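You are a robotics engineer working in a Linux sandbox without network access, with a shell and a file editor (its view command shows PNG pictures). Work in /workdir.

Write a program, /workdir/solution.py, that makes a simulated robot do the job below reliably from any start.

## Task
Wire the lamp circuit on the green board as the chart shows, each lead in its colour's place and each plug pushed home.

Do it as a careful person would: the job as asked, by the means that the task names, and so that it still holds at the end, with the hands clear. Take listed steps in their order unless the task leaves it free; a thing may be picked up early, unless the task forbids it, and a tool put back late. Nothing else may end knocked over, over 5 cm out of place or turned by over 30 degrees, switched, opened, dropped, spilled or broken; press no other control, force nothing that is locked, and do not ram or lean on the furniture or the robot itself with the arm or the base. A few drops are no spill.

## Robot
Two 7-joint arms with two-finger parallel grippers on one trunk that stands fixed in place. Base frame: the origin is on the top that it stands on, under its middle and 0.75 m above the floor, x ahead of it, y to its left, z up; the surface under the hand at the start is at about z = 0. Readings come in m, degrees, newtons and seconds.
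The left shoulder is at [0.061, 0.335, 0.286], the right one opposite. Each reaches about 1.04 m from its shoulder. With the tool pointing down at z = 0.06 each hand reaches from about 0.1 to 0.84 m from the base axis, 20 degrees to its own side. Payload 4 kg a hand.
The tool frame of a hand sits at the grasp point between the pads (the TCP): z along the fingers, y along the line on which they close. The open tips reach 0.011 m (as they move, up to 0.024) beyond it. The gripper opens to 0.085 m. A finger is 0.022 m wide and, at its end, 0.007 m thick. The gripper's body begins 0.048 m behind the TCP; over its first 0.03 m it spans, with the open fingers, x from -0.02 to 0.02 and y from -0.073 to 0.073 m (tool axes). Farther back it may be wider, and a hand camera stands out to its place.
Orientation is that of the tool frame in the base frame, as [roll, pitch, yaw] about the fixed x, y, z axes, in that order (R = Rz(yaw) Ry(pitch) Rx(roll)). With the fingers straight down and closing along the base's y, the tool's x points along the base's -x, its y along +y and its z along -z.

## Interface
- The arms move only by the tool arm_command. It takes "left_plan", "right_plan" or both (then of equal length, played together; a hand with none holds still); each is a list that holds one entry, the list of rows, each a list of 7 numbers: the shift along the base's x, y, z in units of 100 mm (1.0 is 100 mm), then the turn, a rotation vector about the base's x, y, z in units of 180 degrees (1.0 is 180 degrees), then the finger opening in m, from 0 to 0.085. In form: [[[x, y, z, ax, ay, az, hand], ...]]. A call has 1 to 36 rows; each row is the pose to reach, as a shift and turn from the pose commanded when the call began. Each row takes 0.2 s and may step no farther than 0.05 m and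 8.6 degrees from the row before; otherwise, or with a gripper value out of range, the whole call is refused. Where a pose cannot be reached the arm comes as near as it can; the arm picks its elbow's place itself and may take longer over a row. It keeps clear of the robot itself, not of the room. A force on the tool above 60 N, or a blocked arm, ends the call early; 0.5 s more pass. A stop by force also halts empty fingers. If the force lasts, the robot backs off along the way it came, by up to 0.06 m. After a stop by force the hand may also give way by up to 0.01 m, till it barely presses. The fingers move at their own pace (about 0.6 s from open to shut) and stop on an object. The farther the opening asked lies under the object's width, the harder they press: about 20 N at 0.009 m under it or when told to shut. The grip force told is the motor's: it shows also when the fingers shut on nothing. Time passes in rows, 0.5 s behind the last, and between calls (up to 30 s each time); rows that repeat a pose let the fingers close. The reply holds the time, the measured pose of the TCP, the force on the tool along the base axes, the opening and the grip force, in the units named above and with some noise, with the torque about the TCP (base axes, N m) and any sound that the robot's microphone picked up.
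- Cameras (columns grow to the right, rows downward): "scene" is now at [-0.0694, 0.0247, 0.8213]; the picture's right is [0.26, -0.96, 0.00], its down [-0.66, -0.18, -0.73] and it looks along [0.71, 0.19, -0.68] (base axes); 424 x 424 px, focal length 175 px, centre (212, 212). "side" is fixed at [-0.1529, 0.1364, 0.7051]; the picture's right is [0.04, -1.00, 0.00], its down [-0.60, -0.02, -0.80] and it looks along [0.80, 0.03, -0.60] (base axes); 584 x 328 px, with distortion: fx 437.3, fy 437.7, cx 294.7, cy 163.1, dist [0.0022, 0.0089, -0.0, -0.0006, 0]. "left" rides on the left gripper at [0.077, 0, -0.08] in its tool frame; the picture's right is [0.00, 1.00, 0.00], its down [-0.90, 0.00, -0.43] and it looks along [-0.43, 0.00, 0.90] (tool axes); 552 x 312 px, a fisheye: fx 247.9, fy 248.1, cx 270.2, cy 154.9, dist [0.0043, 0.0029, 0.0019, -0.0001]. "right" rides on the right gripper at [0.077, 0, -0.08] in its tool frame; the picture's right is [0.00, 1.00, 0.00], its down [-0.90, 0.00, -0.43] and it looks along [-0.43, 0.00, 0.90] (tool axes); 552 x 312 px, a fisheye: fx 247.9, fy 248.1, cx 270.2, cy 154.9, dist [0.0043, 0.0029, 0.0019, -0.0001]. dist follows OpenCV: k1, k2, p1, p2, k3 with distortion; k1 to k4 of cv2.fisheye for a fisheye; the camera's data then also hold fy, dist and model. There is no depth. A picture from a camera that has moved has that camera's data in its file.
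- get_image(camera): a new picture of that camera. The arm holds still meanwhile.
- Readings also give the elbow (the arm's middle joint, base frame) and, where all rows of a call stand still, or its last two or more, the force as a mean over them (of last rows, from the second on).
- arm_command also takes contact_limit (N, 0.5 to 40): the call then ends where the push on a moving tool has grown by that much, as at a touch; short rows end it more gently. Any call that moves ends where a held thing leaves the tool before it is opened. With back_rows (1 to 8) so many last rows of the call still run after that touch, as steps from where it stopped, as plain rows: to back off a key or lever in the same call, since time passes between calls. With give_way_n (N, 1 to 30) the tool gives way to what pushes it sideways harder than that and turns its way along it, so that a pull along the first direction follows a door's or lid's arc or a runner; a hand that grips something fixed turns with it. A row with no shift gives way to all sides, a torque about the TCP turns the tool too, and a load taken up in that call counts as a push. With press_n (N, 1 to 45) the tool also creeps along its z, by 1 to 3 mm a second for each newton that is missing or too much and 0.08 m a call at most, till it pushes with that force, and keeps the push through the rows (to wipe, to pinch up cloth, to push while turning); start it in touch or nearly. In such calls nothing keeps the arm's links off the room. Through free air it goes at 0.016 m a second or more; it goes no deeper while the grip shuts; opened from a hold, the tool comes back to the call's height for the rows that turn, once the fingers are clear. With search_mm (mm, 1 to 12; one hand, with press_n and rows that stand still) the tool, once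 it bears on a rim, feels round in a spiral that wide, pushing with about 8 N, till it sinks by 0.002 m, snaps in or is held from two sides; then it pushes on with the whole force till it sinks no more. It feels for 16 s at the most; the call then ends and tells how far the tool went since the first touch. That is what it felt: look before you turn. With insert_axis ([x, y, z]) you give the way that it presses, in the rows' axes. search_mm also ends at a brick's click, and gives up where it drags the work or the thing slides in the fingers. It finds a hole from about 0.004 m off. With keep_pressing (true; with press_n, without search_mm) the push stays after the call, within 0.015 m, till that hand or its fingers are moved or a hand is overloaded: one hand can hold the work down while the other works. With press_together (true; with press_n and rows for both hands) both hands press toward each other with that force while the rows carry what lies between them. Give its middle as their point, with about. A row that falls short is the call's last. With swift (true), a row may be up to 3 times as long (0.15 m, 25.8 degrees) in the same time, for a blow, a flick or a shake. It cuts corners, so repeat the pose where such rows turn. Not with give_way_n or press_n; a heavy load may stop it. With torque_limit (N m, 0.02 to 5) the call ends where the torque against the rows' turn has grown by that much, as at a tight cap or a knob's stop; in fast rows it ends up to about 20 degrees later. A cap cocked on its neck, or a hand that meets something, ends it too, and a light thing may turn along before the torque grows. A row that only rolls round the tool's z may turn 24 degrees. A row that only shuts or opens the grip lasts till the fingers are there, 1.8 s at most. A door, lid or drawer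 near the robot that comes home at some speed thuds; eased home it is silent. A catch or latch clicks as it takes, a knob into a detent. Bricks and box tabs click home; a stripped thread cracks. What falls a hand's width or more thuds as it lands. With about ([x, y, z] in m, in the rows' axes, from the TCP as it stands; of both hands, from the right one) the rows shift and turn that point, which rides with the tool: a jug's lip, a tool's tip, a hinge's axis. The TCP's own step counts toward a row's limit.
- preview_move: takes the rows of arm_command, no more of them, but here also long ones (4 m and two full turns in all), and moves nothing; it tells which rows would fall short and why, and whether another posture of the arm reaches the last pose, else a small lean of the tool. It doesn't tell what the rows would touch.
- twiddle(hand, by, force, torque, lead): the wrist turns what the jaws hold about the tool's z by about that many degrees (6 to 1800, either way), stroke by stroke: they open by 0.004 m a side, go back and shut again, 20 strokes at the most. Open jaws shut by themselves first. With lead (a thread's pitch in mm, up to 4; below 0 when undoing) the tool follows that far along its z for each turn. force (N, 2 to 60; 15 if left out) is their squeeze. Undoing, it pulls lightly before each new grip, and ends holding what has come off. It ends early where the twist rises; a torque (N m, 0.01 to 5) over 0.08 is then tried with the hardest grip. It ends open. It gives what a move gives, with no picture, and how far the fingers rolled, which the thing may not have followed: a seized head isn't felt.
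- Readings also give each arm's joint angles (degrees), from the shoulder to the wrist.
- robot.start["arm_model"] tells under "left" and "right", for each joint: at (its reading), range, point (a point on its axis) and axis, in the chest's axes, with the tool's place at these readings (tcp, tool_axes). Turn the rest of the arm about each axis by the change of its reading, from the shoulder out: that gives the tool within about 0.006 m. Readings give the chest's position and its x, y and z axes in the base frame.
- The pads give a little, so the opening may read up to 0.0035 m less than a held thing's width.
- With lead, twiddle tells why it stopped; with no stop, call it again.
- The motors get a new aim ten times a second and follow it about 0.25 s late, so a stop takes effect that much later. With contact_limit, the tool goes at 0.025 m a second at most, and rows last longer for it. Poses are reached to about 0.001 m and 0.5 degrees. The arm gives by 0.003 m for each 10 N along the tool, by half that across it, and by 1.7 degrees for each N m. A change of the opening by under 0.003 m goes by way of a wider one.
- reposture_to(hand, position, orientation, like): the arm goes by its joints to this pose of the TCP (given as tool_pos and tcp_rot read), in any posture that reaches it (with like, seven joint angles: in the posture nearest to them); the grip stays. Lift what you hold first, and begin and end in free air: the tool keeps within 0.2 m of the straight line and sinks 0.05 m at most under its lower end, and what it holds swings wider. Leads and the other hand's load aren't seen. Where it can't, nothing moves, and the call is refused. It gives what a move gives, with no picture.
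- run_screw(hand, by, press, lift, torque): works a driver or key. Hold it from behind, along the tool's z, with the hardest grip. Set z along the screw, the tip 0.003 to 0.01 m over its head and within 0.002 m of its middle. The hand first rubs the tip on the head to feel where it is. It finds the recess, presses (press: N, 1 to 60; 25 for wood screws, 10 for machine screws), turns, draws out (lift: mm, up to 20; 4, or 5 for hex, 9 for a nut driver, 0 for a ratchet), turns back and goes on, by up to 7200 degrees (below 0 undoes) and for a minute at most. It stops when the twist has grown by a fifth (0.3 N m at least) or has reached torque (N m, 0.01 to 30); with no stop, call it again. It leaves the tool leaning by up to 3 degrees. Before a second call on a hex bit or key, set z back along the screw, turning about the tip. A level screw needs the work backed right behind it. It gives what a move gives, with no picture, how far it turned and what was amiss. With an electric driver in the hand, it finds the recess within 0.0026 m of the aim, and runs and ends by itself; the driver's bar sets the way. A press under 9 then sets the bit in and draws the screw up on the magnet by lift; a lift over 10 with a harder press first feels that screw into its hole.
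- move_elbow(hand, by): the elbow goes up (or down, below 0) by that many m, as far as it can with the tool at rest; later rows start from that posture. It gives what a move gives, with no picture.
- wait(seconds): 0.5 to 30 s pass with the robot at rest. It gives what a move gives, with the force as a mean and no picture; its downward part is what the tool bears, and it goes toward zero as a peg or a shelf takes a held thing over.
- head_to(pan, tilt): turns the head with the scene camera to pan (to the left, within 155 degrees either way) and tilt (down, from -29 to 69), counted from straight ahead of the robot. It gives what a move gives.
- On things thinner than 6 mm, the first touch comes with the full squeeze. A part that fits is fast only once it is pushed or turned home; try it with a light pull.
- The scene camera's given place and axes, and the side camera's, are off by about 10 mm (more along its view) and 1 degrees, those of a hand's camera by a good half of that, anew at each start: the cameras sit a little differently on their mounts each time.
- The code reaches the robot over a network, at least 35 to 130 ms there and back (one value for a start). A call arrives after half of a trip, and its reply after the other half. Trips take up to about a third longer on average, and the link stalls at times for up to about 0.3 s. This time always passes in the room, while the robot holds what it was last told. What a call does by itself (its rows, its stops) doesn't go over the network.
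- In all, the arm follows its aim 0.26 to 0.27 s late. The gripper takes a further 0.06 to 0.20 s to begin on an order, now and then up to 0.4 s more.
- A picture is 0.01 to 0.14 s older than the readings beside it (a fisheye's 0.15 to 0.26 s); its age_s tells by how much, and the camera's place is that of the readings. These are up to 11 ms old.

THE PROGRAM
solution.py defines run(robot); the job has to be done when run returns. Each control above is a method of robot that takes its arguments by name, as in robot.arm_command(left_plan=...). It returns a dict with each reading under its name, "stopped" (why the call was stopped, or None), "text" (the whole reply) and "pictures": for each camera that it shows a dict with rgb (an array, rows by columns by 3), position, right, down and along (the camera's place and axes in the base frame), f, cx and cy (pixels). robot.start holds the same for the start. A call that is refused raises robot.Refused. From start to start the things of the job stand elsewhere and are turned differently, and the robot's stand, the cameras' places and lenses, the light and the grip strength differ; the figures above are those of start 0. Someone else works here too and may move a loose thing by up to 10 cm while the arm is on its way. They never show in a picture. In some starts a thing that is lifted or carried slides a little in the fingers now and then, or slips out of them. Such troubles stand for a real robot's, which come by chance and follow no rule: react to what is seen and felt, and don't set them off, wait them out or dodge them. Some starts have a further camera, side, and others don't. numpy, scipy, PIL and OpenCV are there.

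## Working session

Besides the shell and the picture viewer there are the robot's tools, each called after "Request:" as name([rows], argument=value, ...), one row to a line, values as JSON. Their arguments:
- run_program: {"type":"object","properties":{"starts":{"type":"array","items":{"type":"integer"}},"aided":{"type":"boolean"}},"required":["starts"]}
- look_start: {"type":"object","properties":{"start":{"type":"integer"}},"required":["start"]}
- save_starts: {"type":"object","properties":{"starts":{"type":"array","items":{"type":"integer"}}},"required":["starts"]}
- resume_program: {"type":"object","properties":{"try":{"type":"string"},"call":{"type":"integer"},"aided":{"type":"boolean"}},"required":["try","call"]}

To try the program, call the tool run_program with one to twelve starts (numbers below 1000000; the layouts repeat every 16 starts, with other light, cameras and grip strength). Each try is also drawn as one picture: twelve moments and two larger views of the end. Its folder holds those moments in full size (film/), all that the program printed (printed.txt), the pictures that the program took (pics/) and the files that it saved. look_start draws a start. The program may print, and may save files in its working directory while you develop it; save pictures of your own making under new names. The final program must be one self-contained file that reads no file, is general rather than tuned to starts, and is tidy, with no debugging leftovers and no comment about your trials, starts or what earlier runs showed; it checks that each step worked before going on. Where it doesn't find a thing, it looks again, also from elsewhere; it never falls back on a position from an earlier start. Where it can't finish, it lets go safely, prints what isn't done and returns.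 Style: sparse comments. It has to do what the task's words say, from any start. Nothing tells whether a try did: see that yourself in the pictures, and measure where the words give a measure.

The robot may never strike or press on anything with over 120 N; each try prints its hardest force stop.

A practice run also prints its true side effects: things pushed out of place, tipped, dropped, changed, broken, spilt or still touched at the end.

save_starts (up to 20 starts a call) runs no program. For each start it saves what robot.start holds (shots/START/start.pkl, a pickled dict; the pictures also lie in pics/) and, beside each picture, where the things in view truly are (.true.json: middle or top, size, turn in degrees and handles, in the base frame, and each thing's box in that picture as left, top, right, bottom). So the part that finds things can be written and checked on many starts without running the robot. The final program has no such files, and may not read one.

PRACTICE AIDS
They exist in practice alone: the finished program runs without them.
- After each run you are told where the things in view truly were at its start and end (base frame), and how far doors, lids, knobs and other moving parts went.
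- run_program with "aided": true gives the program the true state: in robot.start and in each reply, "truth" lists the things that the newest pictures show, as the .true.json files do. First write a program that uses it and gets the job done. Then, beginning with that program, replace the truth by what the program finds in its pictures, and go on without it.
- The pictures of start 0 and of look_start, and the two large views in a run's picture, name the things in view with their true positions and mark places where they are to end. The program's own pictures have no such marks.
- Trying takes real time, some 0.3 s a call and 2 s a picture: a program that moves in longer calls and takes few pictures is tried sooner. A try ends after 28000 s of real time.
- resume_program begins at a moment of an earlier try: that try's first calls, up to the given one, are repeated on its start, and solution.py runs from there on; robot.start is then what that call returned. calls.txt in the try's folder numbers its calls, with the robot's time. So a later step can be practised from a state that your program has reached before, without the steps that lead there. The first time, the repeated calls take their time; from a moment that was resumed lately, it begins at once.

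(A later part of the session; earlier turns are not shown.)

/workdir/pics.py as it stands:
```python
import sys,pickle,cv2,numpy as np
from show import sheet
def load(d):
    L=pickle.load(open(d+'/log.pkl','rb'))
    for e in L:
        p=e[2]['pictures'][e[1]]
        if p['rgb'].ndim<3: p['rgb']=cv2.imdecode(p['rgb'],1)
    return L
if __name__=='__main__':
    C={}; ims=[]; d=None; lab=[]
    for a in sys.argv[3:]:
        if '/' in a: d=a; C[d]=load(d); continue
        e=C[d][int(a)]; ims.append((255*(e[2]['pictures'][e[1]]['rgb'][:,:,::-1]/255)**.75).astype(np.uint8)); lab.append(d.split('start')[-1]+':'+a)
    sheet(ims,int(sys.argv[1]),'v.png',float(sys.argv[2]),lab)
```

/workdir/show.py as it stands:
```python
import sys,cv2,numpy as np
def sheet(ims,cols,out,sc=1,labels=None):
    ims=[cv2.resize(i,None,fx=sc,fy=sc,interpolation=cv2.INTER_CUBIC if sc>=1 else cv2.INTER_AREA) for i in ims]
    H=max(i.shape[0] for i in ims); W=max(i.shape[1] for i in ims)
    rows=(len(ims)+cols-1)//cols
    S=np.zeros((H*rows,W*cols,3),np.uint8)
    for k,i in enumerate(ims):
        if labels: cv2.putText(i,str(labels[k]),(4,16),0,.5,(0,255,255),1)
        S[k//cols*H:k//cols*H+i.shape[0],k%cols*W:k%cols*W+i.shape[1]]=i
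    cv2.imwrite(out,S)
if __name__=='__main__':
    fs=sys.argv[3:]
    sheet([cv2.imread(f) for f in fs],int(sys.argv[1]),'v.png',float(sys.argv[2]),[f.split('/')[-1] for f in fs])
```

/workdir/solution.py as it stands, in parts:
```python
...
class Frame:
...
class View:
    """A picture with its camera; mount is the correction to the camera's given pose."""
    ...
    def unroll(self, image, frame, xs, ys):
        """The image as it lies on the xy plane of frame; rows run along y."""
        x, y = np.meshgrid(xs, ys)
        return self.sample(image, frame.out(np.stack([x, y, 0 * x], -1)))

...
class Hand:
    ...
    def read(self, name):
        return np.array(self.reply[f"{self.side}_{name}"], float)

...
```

```bash
cd /workdir; cat > ov.py <<'E'
import sys
from solution import *
from pics import load
from show import sheet
from builtins import print
import re
ims=[];lab=[]
runs={s:f'runs/010_start{s}' for s in (1,2,3,4,5,8)}; runs.update({s:f'runs/011_start{s}' for s in (6,7,9,10,11,12,13,14,15)}); runs[0]='runs/008_start0'
def first_overview(d):
    N=open(d+'/notes.txt').read().split('\n')
    k=[i for i,l in enumerate(N) if l.startswith('board')][0]
    return int(N[k-1].split()[-1])
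if __name__=='__main__':
  for s in sorted(runs):
    L=load(runs[s]); n,cam,r,sn=L[first_overview(runs[s])]
    v=View(r['pictures'][cam],sn['mount']); b=Frame(*sn['board'])
    xs=np.arange(-.4,.36,.0013); ys=np.arange(0.0,-.33,-.0013)
    im=v.unroll(v.rgb,Frame([*b.o[:2],0.002],b.R),xs,ys)
    im=(255*(im[:,:,::-1]/255)**.7).astype(np.uint8).copy()
    ims.append(im); lab.append(str(s))
  sheet(ims,3,'v.png',1,lab)
E
python3 ov.py
```

```text
(no output)
```

View /workdir/v.png

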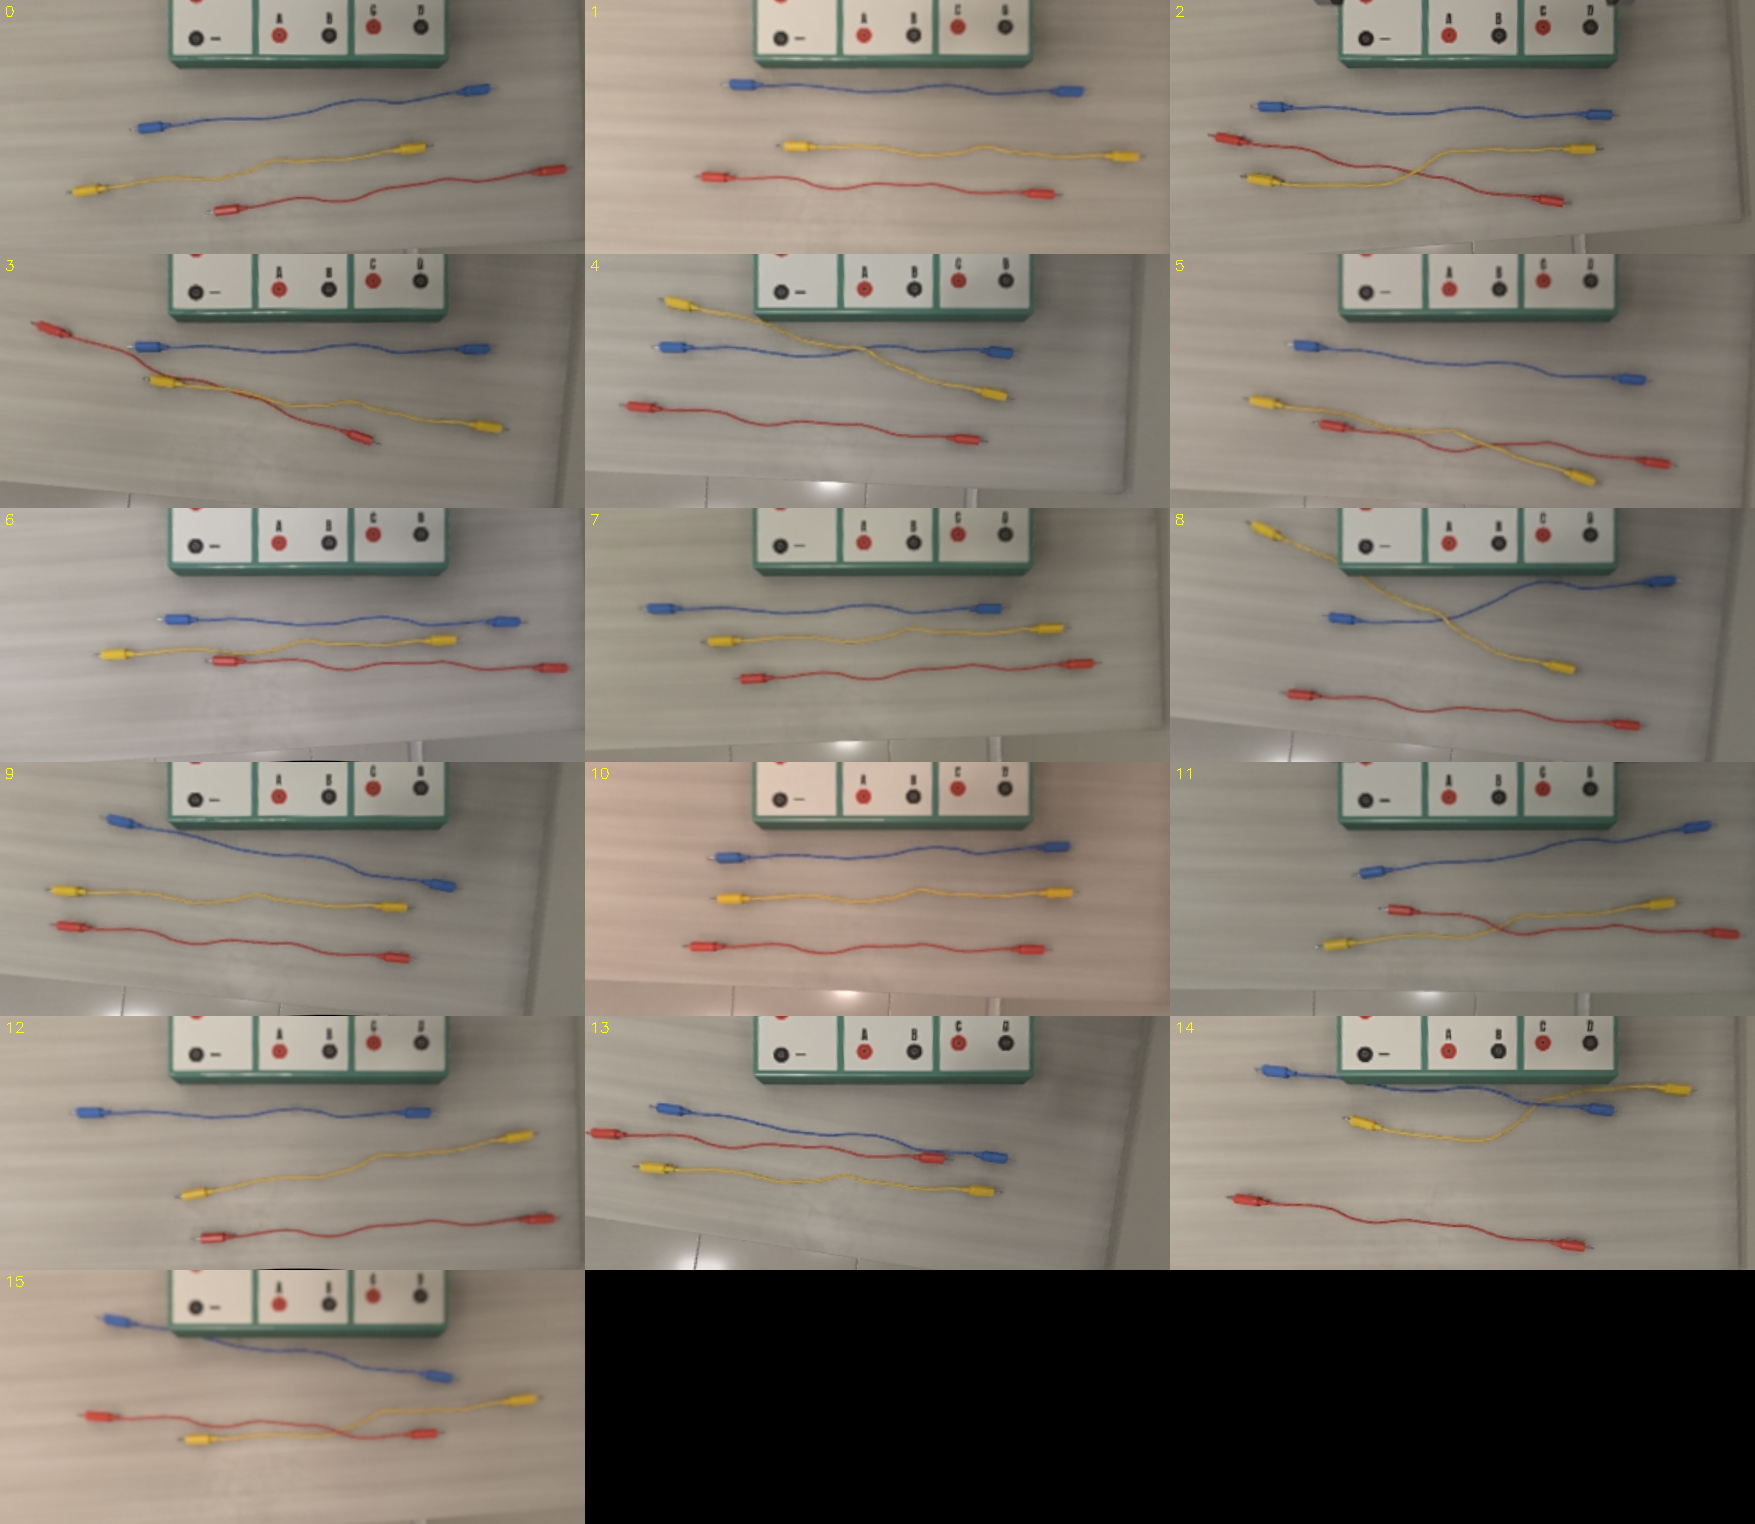

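```bash
cd /workdir && cat mk.sh && wc -l src/*.py && cat src/a_head.py src/b_vision.py
```

```text
cd /workdir; cat src/a_head.py src/b_vision.py src/c_plug.py src/d_hand.py src/e_job.py src/dev.py $1 > solution.py; python3 -c "import solution"
   74 src/a_head.py
  214 src/b_vision.py
  151 src/c_plug.py
  152 src/d_hand.py
   42 src/dev.py
  534 src/e_job.py
   49 src/exp1.py
   22 src/exp2.py
   22 src/exp3.py
 1260 total
"""Wire the lamp circuit as its chart shows, with the left hand and its camera."""
import cv2
import numpy as np
from scipy.ndimage import map_coordinates
from scipy.optimize import least_squares
from scipy.spatial.transform import Rotation as Rot

UP = np.array([0.0, 0.0, 1.0])
COLOURS = ("red", "yellow", "blue")

# The board, in its own frame: x from the cells to the lamp, y to the back (m).
BOARD_HALF = np.array([0.17, 0.09])
BOARD_TOP = 0.032
PANELS = ((-0.1627, -0.0681), (-0.0597, 0.0468), (0.0554, 0.1627))
PANEL_HALF = 0.0827
SOCKETS = {"+": (-0.135, -0.012), "-": (-0.135, -0.064), "A": (-0.035, -0.060),
           "B": (0.025, -0.060), "C": (0.078, -0.050), "D": (0.135, -0.050)}
RED_RINGS = "+AC"
RING_R = 0.0095
# Cell holder, switch and lamp: x, y, half length, half width, height over the board.
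PARTS = ((-0.116, 0.031, 0.033, 0.019, 0.016), (-0.005, 0.029, 0.019, 0.010, 0.015),
         (0.110, 0.026, 0.018, 0.018, 0.036))

# The chart is a tent card with a drawing of the board on its front.
CHART_HALF, CHART_DEPTH, CHART_HEIGHT = 0.21, 0.193, 0.265
CHART_LEAN = 30.0
DRAWING_HEIGHT, DRAWING_SCALE = 0.147, 1.08

# A plug is placed by the middle of its body's front face; lengths run back from there.
PIN, BODY, NECK, SLEEVE = 0.014, 0.0274, 0.0307, 0.0395
PLUG_R, NECK_R, SLEEVE_R = 0.0064, 0.0037, 0.0027

CAMERA_AT = np.array([0.077, 0.0, -0.0802])


def unit(v):
    v = np.asarray(v, float)
    return v / np.linalg.norm(v, axis=-1, keepdims=True)


def heading(deg):
    return np.array([np.cos(np.radians(deg)), np.sin(np.radians(deg)), 0.0])


def azimuth(v):
    return float(np.degrees(np.arctan2(v[1], v[0])))


def wrap(deg):
    return (deg + 180.0) % 360.0 - 180.0


class Frame:
    def __init__(self, origin, axes):
        self.o, self.R = np.asarray(origin, float), np.asarray(axes, float)

    @classmethod
    def level(cls, x, y, z, yaw):
        return cls([x, y, z], Rot.from_euler("z", yaw, degrees=True).as_matrix())

    @property
    def yaw(self):
        return azimuth(self.R[:, 0])

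    def out(self, local):
        return np.asarray(local, float) @ self.R.T + self.o

    def into(self, world):
        return (np.asarray(world, float) - self.o) @ self.R

    def nudged(self, d):
        return Frame(self.out(d[:3]), self.R @ Rot.from_rotvec(d[3:6]).as_matrix())


# ---------------------------------------------------------------- pictures

class View:
    """A picture with its camera; mount is the correction to the camera's given pose."""

    def __init__(self, picture, mount=None):
        self.rgb = np.asarray(picture["rgb"], np.float32)
        u, _, v = np.linalg.svd(np.column_stack([picture[k] for k in ("right", "down", "along")]))
        self.given = Frame(picture["position"], u @ v)
        self.f = np.array([picture["f"], picture.get("fy", picture["f"])])
        self.centre = np.array([picture["cx"], picture["cy"]])
        self.fisheye = picture.get("model") == "fisheye"
        self.k = picture.get("dist")
        self.set_mount(np.zeros(6) if mount is None else mount)
        self.grey = self.rgb @ np.float32([0.3, 0.59, 0.11])
        lit = self.rgb[self.grey > max(40.0, np.percentile(self.grey, 50))]
        cast = np.median(lit / lit.mean(1, keepdims=True), 0) if len(lit) else np.ones(3)
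        self.balanced = (self.rgb / cast).astype(np.float32)

    def set_mount(self, mount):
        self.camera = self.given.nudged(mount)

    def project(self, points):
        q = self.camera.into(points)
        if not self.fisheye:
            return q[..., :2] / np.maximum(q[..., 2:], 1e-3) * self.f + self.centre
        r = np.hypot(q[..., 0], q[..., 1]) + 1e-12
        t = np.minimum(np.arctan2(r, q[..., 2]), 1.5)
        k, t2 = self.k, t * t
        m = t * (1 + t2 * (k[0] + t2 * (k[1] + t2 * (k[2] + t2 * k[3])))) / r
        return q[..., :2] * m[..., None] * self.f + self.centre

    def sees(self, points):
        uv = self.project(points)
        return ((uv > 3) & (uv < np.array(self.grey.shape[::-1]) - 4)).all(-1)

    def sample(self, image, points):
        uv = self.project(points).astype(np.float32)
        flat = uv.reshape(-1, uv.shape[-2], 2) if uv.ndim > 2 else uv.reshape(1, -1, 2)
        out = cv2.remap(image, flat[..., 0], flat[..., 1], cv2.INTER_LINEAR)
        return out.reshape(uv.shape[:-1] + image.shape[2:])

    def unroll(self, image, frame, xs, ys):
        """The image as it lies on the xy plane of frame; rows run along y."""
        x, y = np.meshgrid(xs, ys)
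        return self.sample(image, frame.out(np.stack([x, y, 0 * x], -1)))

    def tint(self, colour):
        """How much of the colour each pixel has; zero on anything grey."""
        r, g, b = np.moveaxis(self.balanced, -1, 0)
        return {"red": r - 1.25 * np.maximum(g, b) + 0.25 * np.minimum(g, b),
                "yellow": np.minimum(g - b, 1.3 * (r - b)),
                "blue": np.minimum(b - (r + g) / 2, 2 * (b - g))}[colour]

    def share(self, colour):
        """From 0 to 1: how surely each pixel is of a lead's colour, in light or shade."""
        r, g, b = np.moveaxis(self.balanced, -1, 0)
        strength = self.tint(colour) / (self.balanced.max(-1) + 20)
        if colour == "red":
            strength = strength * np.clip((0.7 - (g - b) / np.maximum(r - b, 1)) / 0.3, 0, 1)
        if colour == "yellow":
            strength = strength * np.clip(((g - b) / np.maximum(r - b, 1) - 0.35) / 0.2, 0, 1)
        return np.clip((strength - 0.1) / 0.2, 0, 1).astype(np.float32)


def find_edges(view, image, points, outward, reach, least):
    """Where the image rises most steeply near each point, searched across the outline."""
    uv = view.project(points)
    along = view.project(points + 1e-4 * outward[1]) - uv
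    normal = unit(np.stack([along[:, 1], -along[:, 0]], 1) + 1e-12)
    normal *= np.sign(((view.project(points + 1e-4 * outward[0]) - uv) * normal).sum(1))[:, None]
    steps = np.arange(-reach - 1, reach + 1.01, 0.25)
    q = uv[:, None] + steps[None, :, None] * normal[:, None]
    profile = map_coordinates(image, [q[..., 1], q[..., 0]], order=3, cval=np.nan)
    inside = np.isfinite(profile).all(1)
    rise = np.nan_to_num(profile[:, 4:] - profile[:, :-4])
    k = np.clip(rise.argmax(1), 1, rise.shape[1] - 2)
    a, b, c = (rise[np.arange(len(k)), k + j] for j in (-1, 0, 1))
    offset = steps[2:-2][k] + 0.125 * (a - c) / np.minimum(a - 2 * b + c, -1e-6)
    good = inside & (b > least) & (b >= a) & (b >= c)
    return uv[good] + offset[good, None] * normal[good], normal[good], good


def misfit(view, points, found):
    uv, normal, good = found
    return ((view.project(points[good]) - uv) * normal).sum(1)


def softened(errors, scale):
    return np.sign(errors) * scale * np.sqrt(np.log1p((errors / scale) ** 2))


def solve(residuals, start):
    return least_squares(residuals, start, x_scale=1e-3, max_nfev=25).x


# ---------------------------------------------------------------- board and chart

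def print_outline(rings):
    """Points on the dark-to-light edges of the board's print, and the directions across and along."""
    points, across = [], []
    for left, right in PANELS:
        for y in np.linspace(-0.078, 0.078, 21):
            points += [(left, y, 0), (right, y, 0)]
            across += [(1, 0, 0), (-1, 0, 0)]
        for x in np.linspace(left + 0.007, right - 0.007, 13):
            points += [(x, -PANEL_HALF, 0), (x, PANEL_HALF, 0)]
            across += [(0, 1, 0), (0, -1, 0)]
    for x, y in SOCKETS.values() if rings else ():
        for a in range(0, 360, 18):
            points.append(np.array([x, y, 0]) + RING_R * heading(a))
            across.append(heading(a))
    across = np.array(across, float)
    return np.array(points), np.stack([across, np.cross(UP, across)])


def pattern_features(rgb):
    level = np.log(rgb.mean(-1) + 25)
    green = (rgb[..., 1] - rgb[..., 0]) / (rgb.mean(-1) + 25)
    both = np.dstack([level, 2 * np.clip(green, -0.4, 0.4)]).astype(np.float32)
    return cv2.GaussianBlur(both, (0, 0), 0.9) - cv2.GaussianBlur(both, (0, 0), 3.0)


def print_pattern(cell):
    x, y = np.meshgrid(np.arange(-0.18, 0.18, cell / 4), np.arange(-0.1, 0.1, cell / 4))
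    rgb = np.full(x.shape + (3,), 125, np.float32)
    rgb[(abs(x) < BOARD_HALF[0]) & (abs(y) < BOARD_HALF[1])] = (40, 85, 70)
    for left, right in PANELS:
        rgb[(x > left) & (x < right) & (abs(y) < PANEL_HALF)] = 165
    for px, py, length, width, _ in PARTS[:2]:
        rgb[(abs(x - px) < length) & (abs(y - py) < width)] = 30
    for name, (sx, sy) in SOCKETS.items():
        rgb[np.hypot(x - sx, y - sy) < RING_R] = (150, 40, 35) if name in RED_RINGS else 40
    size = (x.shape[1] // 4, x.shape[0] // 4)
    return pattern_features(cv2.resize(rgb, size, interpolation=cv2.INTER_AREA))


def match_print(view, frames, half_x, half_y, scale=1.0):
    """The best match of the board's print in the xy planes of the frames: score, frame."""
    pattern, cell = print_pattern(0.004), 0.004 * scale
    xs, ys = np.arange(-half_x, half_x, cell), np.arange(-half_y, half_y, cell)
    best = (0.0, None)
    for frame in frames:
        features = pattern_features(view.unroll(view.balanced, frame, xs, ys))
        noise = 0.01 * (np.indices(features.shape).sum(0) % 2).astype(np.float32)
        _, score, _, (i, j) = cv2.minMaxLoc(cv2.matchTemplate(features + noise, pattern, cv2.TM_CCOEFF_NORMED))
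        if score > best[0]:
            best = (score, Frame(frame.out([xs[i] + 0.178 * scale, ys[j] + 0.098 * scale, 0]), frame.R))
    return best


def spot_board(view, near=None):
    if near is None:
        frames = [Frame.level(0.5, 0.2, BOARD_TOP, yaw) for yaw in range(0, 360, 4)]
        return match_print(view, frames, 0.7, 0.7)
    frames = [Frame.level(*near.o, near.yaw + turn) for turn in range(-45, 46, 3)]
    return match_print(view, frames, 0.34, 0.26)


def fit_board(views, board, mount, free_mount, reaches):
    """Fit the board's place, and if asked the camera's mount: board, mount, share of edges met."""
    points, directions = print_outline(True)
    x = np.r_[board.o[:2], np.radians(board.yaw), mount if free_mount else []]

    def placed(x):
        for view in views:
            view.set_mount(x[3:] if free_mount else mount)
        return Frame.level(x[0], x[1], BOARD_TOP, np.degrees(x[2]))

    def errors(x):
        world = placed(x).out(points)
        return np.concatenate([misfit(v, world, f) for v, f in zip(views, found)])

    for reach in reaches:
        board = placed(x)
        found = [find_edges(v, v.grey, board.out(points), directions @ board.R.T, reach, 8) for v in views]
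        x = solve(lambda x: np.r_[softened(errors(x), reach / 5), 30 * x[3:], x[:2] - board.o[:2]], x)
    board = placed(x)
    in_sight = sum(view.sees(board.out(points)).sum() for view in views)
    return board, x[3:] if free_mount else mount, (abs(errors(x)) < 0.8).sum() / max(in_sight, 100)


def drawing_frame(x, y, yaw):
    return Frame([x, y, DRAWING_HEIGHT], Rot.from_euler("ZX", [yaw, 90 - CHART_LEAN], degrees=True).as_matrix())


def spot_chart(view, board):
    """The frame of the drawing on the chart, or None."""
    frames = [drawing_frame(*board.out([0, back, 0])[:2], board.yaw + turn)
              for back in np.arange(0.1, 0.42, 0.015) for turn in range(-36, 37, 4)]
    score, frame = match_print(view, frames, 0.46, 0.135, DRAWING_SCALE)
    if score < 0.3:
        return None
    points, directions = print_outline(False)
    points = points * DRAWING_SCALE
    for reach in (6, 4, 3, 2):
        found = find_edges(view, view.grey, frame.out(points), directions @ frame.R.T, reach, 8)
        frame = frame.nudged(solve(
            lambda d: np.r_[softened(misfit(view, frame.nudged(d).out(points), found), reach / 4), 5 * d], np.zeros(6)))
    return frame if (abs(misfit(view, frame.out(points), found)) < 0.8).sum() > 0.4 * len(points) else None


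def read_dots(view, drawing):
    """The colour of the dot on each socket of the drawing, where it can be told."""
    shares = {colour: view.share(colour) for colour in COLOURS}
    dots = {}
    for name, (x, y) in SOCKETS.items():
        spots = drawing.out([DRAWING_SCALE * np.array([x, y, 0]) + 0.0025 * heading(a) for a in range(0, 360, 45)])
        votes = sorted((view.sample(shares[colour], spots).mean(), colour) for colour in COLOURS)
        if votes[-1][0] > 0.6 and votes[-2][0] < 0.3:
            dots[name] = votes[-1][1]
    return dots
```

```bash
cd /workdir && cat src/c_plug.py src/d_hand.py src/dev.py
```

```text
# ---------------------------------------------------------------- plugs

class Plug(Frame):
    """Origin in the front face of the body, z out along the pin, y across (level, or along the jaws)."""

    @classmethod
    def pointing(cls, front, axis, across=None):
        across = unit(np.cross(axis, UP) if across is None else across - (across @ axis) * axis)
        return cls(front, np.column_stack([np.cross(across, axis), across, axis]))

    @property
    def axis(self):
        return self.R[:, 2]

    @property
    def middle(self):
        return self.at(BODY / 2)

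    @property
    def dip(self):
        return float(np.degrees(np.arcsin(-self.axis[2])))

    def at(self, back):
        return self.o - np.multiply.outer(back, self.axis)

    def nudged(self, d):
        frame = super().nudged(d)
        return Plug(frame.o, frame.R)

    def inside(self, frame):
        return Plug(frame.into(self.o), frame.R.T @ self.R)

    def carried_by(self, frame):
        return Plug(frame.out(self.o), frame.R @ self.R)


def plug_probes():
    """Points back and aside from the front face, weighted for what is and is not coloured there."""
    groups = (([(b, s) for b in np.arange(0.002, 0.027, 0.004) for s in (-0.004, 0, 0.004)], 0.8),
              ([(b, 0) for b in (0.031, 0.034, 0.038, 0.042)], 0.2),
              ([(b, s) for b in np.arange(0.002, 0.042, 0.005) for s in (-0.0095, 0.0095)], -0.5),
              ([(b, s) for b in (0.033, 0.037) for s in (-0.0065, 0.0065)], -0.15),
              ([(b, s) for b in (-0.002, -0.006, -0.010) for s in (-0.004, 0, 0, 0, 0.004)], -0.5))
    return (np.array([p for points, _ in groups for p in points]),
            np.array([weight / len(points) for points, weight in groups for _ in points]))


def plug_scores(view, share, middles, axes):
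    """How well the picture shows a plug at each middle along each axis; 1 at best."""
    probes, weights = plug_probes()
    middles, axes = np.broadcast_arrays(middles, axes)
    aside = unit(np.cross(axes, middles - view.camera.o))
    points = (middles[..., None, :] + (BODY / 2 - probes[:, :1]) * axes[..., None, :]
              + probes[:, 1:] * aside[..., None, :])
    return view.sample(share, points) @ weights


def match_plug(view, share, middle):
    """The best level plug near a point: score, plug."""
    axes = np.array([heading(turn) for turn in range(0, 360, 5)])
    for step, span in ((0.003, range(-3, 4)), (0.001, range(-2, 3))):
        spots = middle + step * np.array([(i, j, 0) for i in span for j in span])
        scores = plug_scores(view, share, spots[:, None], axes)
        i, j = np.unravel_index(scores.argmax(), scores.shape)
        middle = spots[i]
    return float(scores[i, j]), Plug.pointing(middle + axes[j] * BODY / 2, axes[j])


def spot_plugs(view, colour, area, half_x, half_y):
    """Plugs of a colour that seem to lie in the xy plane of area: (score, plug)."""
    cell, share = 0.0015, view.share(colour)
    xs, ys = np.arange(-half_x, half_x, cell), np.arange(-half_y, half_y, cell)
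    thick = cv2.GaussianBlur(view.unroll(share, area, xs, ys), (0, 0), 0.005 / cell)
    found = []
    for _ in range(24):
        _, peak, _, (i, j) = cv2.minMaxLoc(thick)
        if peak < 0.42:
            break
        cv2.circle(thick, (i, j), int(0.02 / cell), 0, -1)
        found.append(match_plug(view, share, area.out([xs[i], ys[j], 0])))
    return found


def at_height(view, point, height):
    """Where the camera's ray through a point meets a height."""
    eye = view.camera.o
    return eye + np.multiply.outer((height - eye[2]) / (point[2] - eye[2]), point - eye)


def cross_bearings(first, second, colour, seen):
    """The plug in space, from how it seems to lie in the first view and from the second: score, plug."""
    ray = unit(seen.middle - first.camera.o)
    middles = at_height(first, seen.middle, np.arange(PLUG_R, 0.11, 0.002))
    axes = unit(seen.axis + np.tan(np.radians(np.arange(-45, 61, 5)))[:, None] * ray)
    middles = middles[:, None, None] + np.arange(-0.006, 0.0061, 0.002)[:, None] * axes[:, None]
    axes = np.broadcast_to(axes[:, None], middles.shape)
    scores = sum(plug_scores(view, view.share(colour), middles, axes) for view in (first, second)) / 2
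    best = np.unravel_index((scores - 0.1 * abs(axes[..., 2])).argmax(), scores.shape)
    return float(scores[best]), Plug.pointing(middles[best] + axes[best] * BODY / 2, axes[best])


def plug_outline(view, plug, front=True):
    """The coloured part's outline as the camera sees it, in the plug's frame: points, directions."""
    eye, axis = plug.into(view.camera.o), np.array([0.0, 0.0, 1.0])
    facing = unit(eye * [1, 1, 0])
    aside = np.cross(axis, facing)
    points, inward, along = [], [], []
    for start, end, first, last, count in ((0, BODY, PLUG_R, PLUG_R, 12), (BODY, NECK, PLUG_R, NECK_R, 3),
                                           (NECK, SLEEVE, NECK_R, SLEEVE_R, 4)):
        for part in (np.arange(count) + 1) / (count + 1):
            for side in (aside, -aside):
                points.append((first + part * (last - first)) * side - (start + part * (end - start)) * axis)
                along.append(unit((last - first) * side - (end - start) * axis))
                inward.append(unit((last - first) * -axis - (end - start) * side))
    rim = facing * (-1 if eye[2] > 0 else 1)
    for a in np.radians([-50, -40, -30, -20, 20, 30, 40, 50] if front else []):
        points.append(PLUG_R * (np.cos(a) * rim + np.sin(a) * aside))
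        inward.append(-axis)
        along.append(np.cos(a) * aside - np.sin(a) * rim)
    return np.array(points), np.array([inward, along])


def fit_plug(views, colour, plug, slack, reaches=(4, 2.5, 1.5), front=True):
    """Refine a plug's pose; slack is how far it may be off along and about its axes. Gives plug, share met."""
    tints = [view.tint(colour) for view in views]
    d = np.zeros(6)

    def errors(d):
        now = plug.nudged(d)
        return np.concatenate([misfit(v, now.out(o[0]), f) for v, o, f in zip(views, outlines, found)])

    for reach in reaches:
        now = plug.nudged(d)
        outlines = [plug_outline(view, now, front) for view in views]
        found = [find_edges(view, tint, now.out(points), directions @ now.R.T, reach, 4)
                 for view, tint, (points, directions) in zip(views, tints, outlines)]
        d = solve(lambda d: np.r_[softened(errors(d), reach / 3), 0.6 * d / np.r_[slack, 0.01]], d)
    return plug.nudged(d), (abs(errors(d)) < 1.3).sum() / sum(len(o[0]) for o in outlines)


def slide_plug(view, colour, plug, slides, front=True):
    """Which slide along its axis best fits the plug's front and shoulder: score, slide."""
    points, (inward, _) = plug_outline(view, plug, front)
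    ends = abs(inward[:, 2]) > 0.3
    moved = plug.out(points[ends]) + slides[:, None, None] * plug.axis
    share = view.share(colour)
    contrast = sum(view.sample(share, moved + step * inward[ends] @ plug.R.T) * np.sign(step)
                   for step in (0.0005, 0.0012, -0.0005, -0.0012)).mean(1) / 2
    scores = plug_scores(view, share, plug.at(BODY / 2 - slides), plug.axis)
    best = (scores + (0.5 if front else 4) * contrast).argmax()
    return float(scores[best]), float(slides[best])
# ---------------------------------------------------------------- the arm

FLIP = np.diag([1.0, -1.0, -1.0])
UPPER_ARM, FOREARM, WRIST_TO_TCP = 0.4208, 0.3143, 0.3095
FINGER_CORNER = np.array([-0.011, 0.0, 0.0244])


class Trouble(Exception):
    """A step did not work."""


def attitude(turn, tilt, roll=0.0):
    """Tool axes with the camera towards azimuth turn, and the fingers tilted that way from straight down."""
    return Rot.from_euler("ZYX", [turn, -tilt, roll], degrees=True).as_matrix() @ FLIP


def angles_of(axes):
    return Rot.from_matrix(axes @ FLIP).as_euler("ZYX", degrees=True) * [1, -1, 1]


def working_turn(turn):
    """The same azimuth within the range that the left wrist turns through."""
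    return wrap(turn + 20.0) - 20.0


def gripper_points(opening):
    """Points on the outside of the fingers, the linkage and the housings, in the tool frame."""
    half = opening / 2
    sections = [(0.011, half + 0.0075, 0.0244), (0.011, half + 0.0135, 0.016), (0.011, half + 0.0135, 0.004),
                (0.013, half + 0.0135, -0.008), (0.014, half + 0.0145, -0.02), (0.014, half + 0.026, -0.032),
                (0.02, half + 0.039, -0.048), (0.02, 0.068, -0.072), (0.038, 0.038, -0.105), (0.047, 0.047, -0.16)]
    points = [(i * x, j * y, z) for x, y, z in sections for i in (-1, 0, 1) for j in (-1, 1)]
    points += [(i * 0.011, j * half, z) for i in (-1, 0, 1) for j in (-1, 1) for z in (0.0244, 0.012)]
    points += [(x, y, z) for x in (-0.056, 0.065, 0.099) for y in (-0.02, 0, 0.02) for z in (-0.084, -0.123)]
    return np.array(points)


class Hand:
    def __init__(self, robot, side):
        self.robot, self.side, self.reply = robot, side, robot.start
        self.opening = float(np.clip(self.read("grip_width"), 0, 0.085))
        self.shoulder = np.array(robot.start["chest position"]) + robot.start["arm_model"][side]["point"][1]
        self.turn = 180.0
        self.offset = np.zeros(3)
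        self.mount = np.zeros(6)
        self.aim = self.read("tool_pos")
        self.heard = ""

    def read(self, name):
        return np.array(self.reply[f"{self.side}_{name}"], float)

    @property
    def tool(self):
        axes = Rot.from_euler("xyz", self.read("tcp_rot"), degrees=True).as_matrix()
        return Frame(self.read("tool_pos") + self.offset, axes)

    @property
    def angles(self):
        turn, tilt, roll = angles_of(self.tool.R)
        return np.array([self.turn + wrap(turn - self.turn), tilt, roll])

    @property
    def force(self):
        return self.read("mean force" if f"{self.side}_mean force" in self.reply else "wrist_force")

    def reaches(self, place, angles):
        """Whether the arm takes this pose with its elbow up and its wrist clear of its limits."""
        fingers = attitude(*angles)[:, 2]
        span = place - WRIST_TO_TCP * fingers - self.shoulder
        length = np.linalg.norm(span)
        if not 0.3 < length < 0.72:
            return False
        along = (length ** 2 + UPPER_ARM ** 2 - FOREARM ** 2) / (2 * length)
        elbow = along * unit(span) + np.sqrt(UPPER_ARM ** 2 - along ** 2) * unit(UP - span * span[2] / length ** 2)
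        bend = np.degrees(np.arccos(unit(span - elbow) @ fingers))
        return bend < 111 and abs(angles[0] - azimuth(span)) < 160

    def look(self):
        view = View(self.robot.get_image(camera=self.side)["pictures"][self.side], self.mount)
        # The camera's given place tells the hand's place more truly than the TCP reading does.
        self.offset = self.offset + view.given.o - self.tool.out(CAMERA_AT)
        return view

    def took(self, reply):
        self.reply = reply
        self.heard += str(reply.get("heard", ""))
        self.turn += wrap(angles_of(self.tool.R)[0] - self.turn)

    def play(self, poses, **options):
        """Run poses as rows; tells whether they ran to their end."""
        axes = self.tool.R
        for i in range(0, len(poses), 24):
            part = poses[i:i + 24]
            rows = [[*map(float, (pose.o - self.offset - self.aim) * 10),
                     *map(float, Rot.from_matrix(pose.R @ axes.T).as_rotvec() / np.pi), self.opening] for pose in part]
            self.took(self.robot.arm_command(**{f"{self.side}_plan": [rows]}, **options))
            self.aim, axes = part[-1].o - self.offset, part[-1].R
            off = self.read("tool_pos") - self.aim
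            if self.reply["stopped"] or any("out of reach" in key for key in self.reply) or np.linalg.norm(off) > 0.02:
                self.aim = self.read("tool_pos")
                return False
        if np.linalg.norm(self.force) < 2:
            self.aim = self.aim + 0.3 * off
        return True

    def go(self, *stops, opening=None, pace=1.0, **options):
        """Move through stops, each a place and (turn, tilt); tells whether the last one was reached."""
        if opening is not None:
            self.opening = float(opening)
        path = np.array([np.r_[self.aim + self.offset, self.angles]] + [np.r_[p, angles, 0.0][:6] for p, angles in stops])
        steps = np.diff(path, axis=0)
        effort = np.maximum(np.linalg.norm(steps[:, :3], axis=1) / 0.04, np.linalg.norm(steps[:, 3:], axis=1) / 6.5)
        marks = np.r_[0, np.cumsum(effort / pace + 1e-9)]
        count = int(np.ceil(marks[-1])) + 2
        speed = np.minimum(np.minimum(np.arange(1, count + 1), np.arange(count, 0, -1)), 3.0)
        times = np.r_[np.cumsum(speed) / speed.sum(), 1, 1] * marks[-1]
        track = np.column_stack([np.interp(times, marks, column) for column in path.T])
        poses = [Frame(row[:3], attitude(*row[3:])) for row in track]
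        self.play(poses, **options)
        askew = np.degrees(Rot.from_matrix(self.tool.R @ poses[-1].R.T).magnitude())
        return np.linalg.norm(self.tool.o - poses[-1].o) < 0.005 and askew < 2.5

    def must_go(self, *stops, **options):
        if not self.go(*stops, **options):
            raise Trouble(self.reply["stopped"] or "the hand fell short of its pose")

    def slide_to(self, place, step=0.01, **options):
        start, axes = self.aim + self.offset, self.tool.R
        count = max(2, int(np.ceil(np.linalg.norm(place - start) / step)))
        parts = np.r_[np.arange(1, count + 1) / count, 1, 1]
        return self.play([Frame(start + part * (place - start), axes) for part in parts], **options)

    def grip(self, opening):
        self.opening = float(opening)
        self.play([Frame(self.aim + self.offset, self.tool.R)] * 4)
        return float(self.read("grip_width"))

    def straighten(self):
        """In free air with the fingers down: bring the elbow back up and the wrist back to its usual side."""
        joints = self.read("joint angles")
        if abs(joints[2]) < 35 and abs(joints[4]) < 45 and joints[5] > 0:
            return
        swing = azimuth(self.tool.o - self.shoulder)
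        like = [-swing, 35.0, 0.0, 70.0, 0.0, 75.0, float(np.clip(swing - self.angles[0], -170, 170))]
        try:
            self.took(self.robot.reposture_to(hand=self.side, position=self.read("tool_pos").tolist(),
                                              orientation=self.read("tcp_rot").tolist(), like=like))
        except self.robot.Refused:
            return
        self.aim = self.read("tool_pos")




import pickle, traceback
LOG=[]; OUT=[]; ALL=[]
np.set_printoptions(precision=4,suppress=True,linewidth=200)
def say(*a): OUT.append(' '.join(str(x) for x in a))
_print=print
def print(*a): say('!!',*a); _print(*a)
class Spy:
    def __init__(s,r): s.r=r; s.start=r.start; s.Refused=r.Refused; s.last=r.start; s.n=0
    def __getattr__(s,name):
        f=getattr(s.r,name)
        def call(**kw):
            r=f(**kw); s.n+=1
            if name=='get_image':
                LOG.append((s.n,kw['camera'],{**s.last,**r},snap())); say(f'   #{s.n} pic',kw['camera'],len(LOG)-1)
            elif name!='preview_move':
                s.last=r; h='right' if 'right_plan' in kw or kw.get('hand')=='right' else 'left'
                ex={k[:40]:v for k,v in r.items() if not k.startswith(('left_','right_','chest','head','stopped')) and 'joints allow' not in k and k not in('truth','pictures','text','time')}
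                a=angles_of(Rot.from_euler('xyz',r[h+'_tcp_rot'],degrees=True).as_matrix())
                say(f'   #{s.n} {r["time"]}',name[:4],h[0],{k:v for k,v in kw.items() if k in('contact_limit',)} or '',r[h+'_tool_pos'],a.round().astype(int),'F',r.get(h+'_mean force',r[h+'_wrist_force']),'w',r[h+'_grip_width'],r[h+'_finger_force'],'q',np.round(r[h+'_joint angles']).astype(int),(r['stopped'] or '')[:90],ex or '')
            return r
        return call
JOB=[]
def snap():
    if not JOB: return None
    j=JOB[0]; f=lambda x: None if x is None else (x.o,x.R)
    return dict(mount=j.hand.mount,board=f(j.board),chart=f(j.chart),held=f(j.held),filled=set(j.filled),home=set(j.home),wiring=dict(j.wiring),room=j.room,tool=f(j.hand.tool))
def note(*a,truth=None):
    T=[(t['centre'],t.get('tilt')) for t in LOG[-1][2].get('truth',[]) if t['name']==f'{truth} plug'] if truth and LOG else ''
    say(*[round(float(x),4) if isinstance(x,(float,np.floating)) else x for x in a],T or '')
_run=run; _init=Job.__init__
def _init2(s,r): _init(s,r); JOB[:]=[s]
Job.__init__=_init2
def run(robot):
    try: _run(Spy(robot))
    except Exception: print(traceback.format_exc())
    finally:
        for e in LOG:
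            p=e[2]['pictures'][e[1]]; p['rgb']=cv2.imencode('.png',p['rgb'])[1]
            e[2]['pictures']={e[1]:p}; e[2].pop('arm_model',None)
        pickle.dump(LOG,open('log.pkl','wb')); open('notes.txt','w').write('\n'.join(OUT)+'\n')
```

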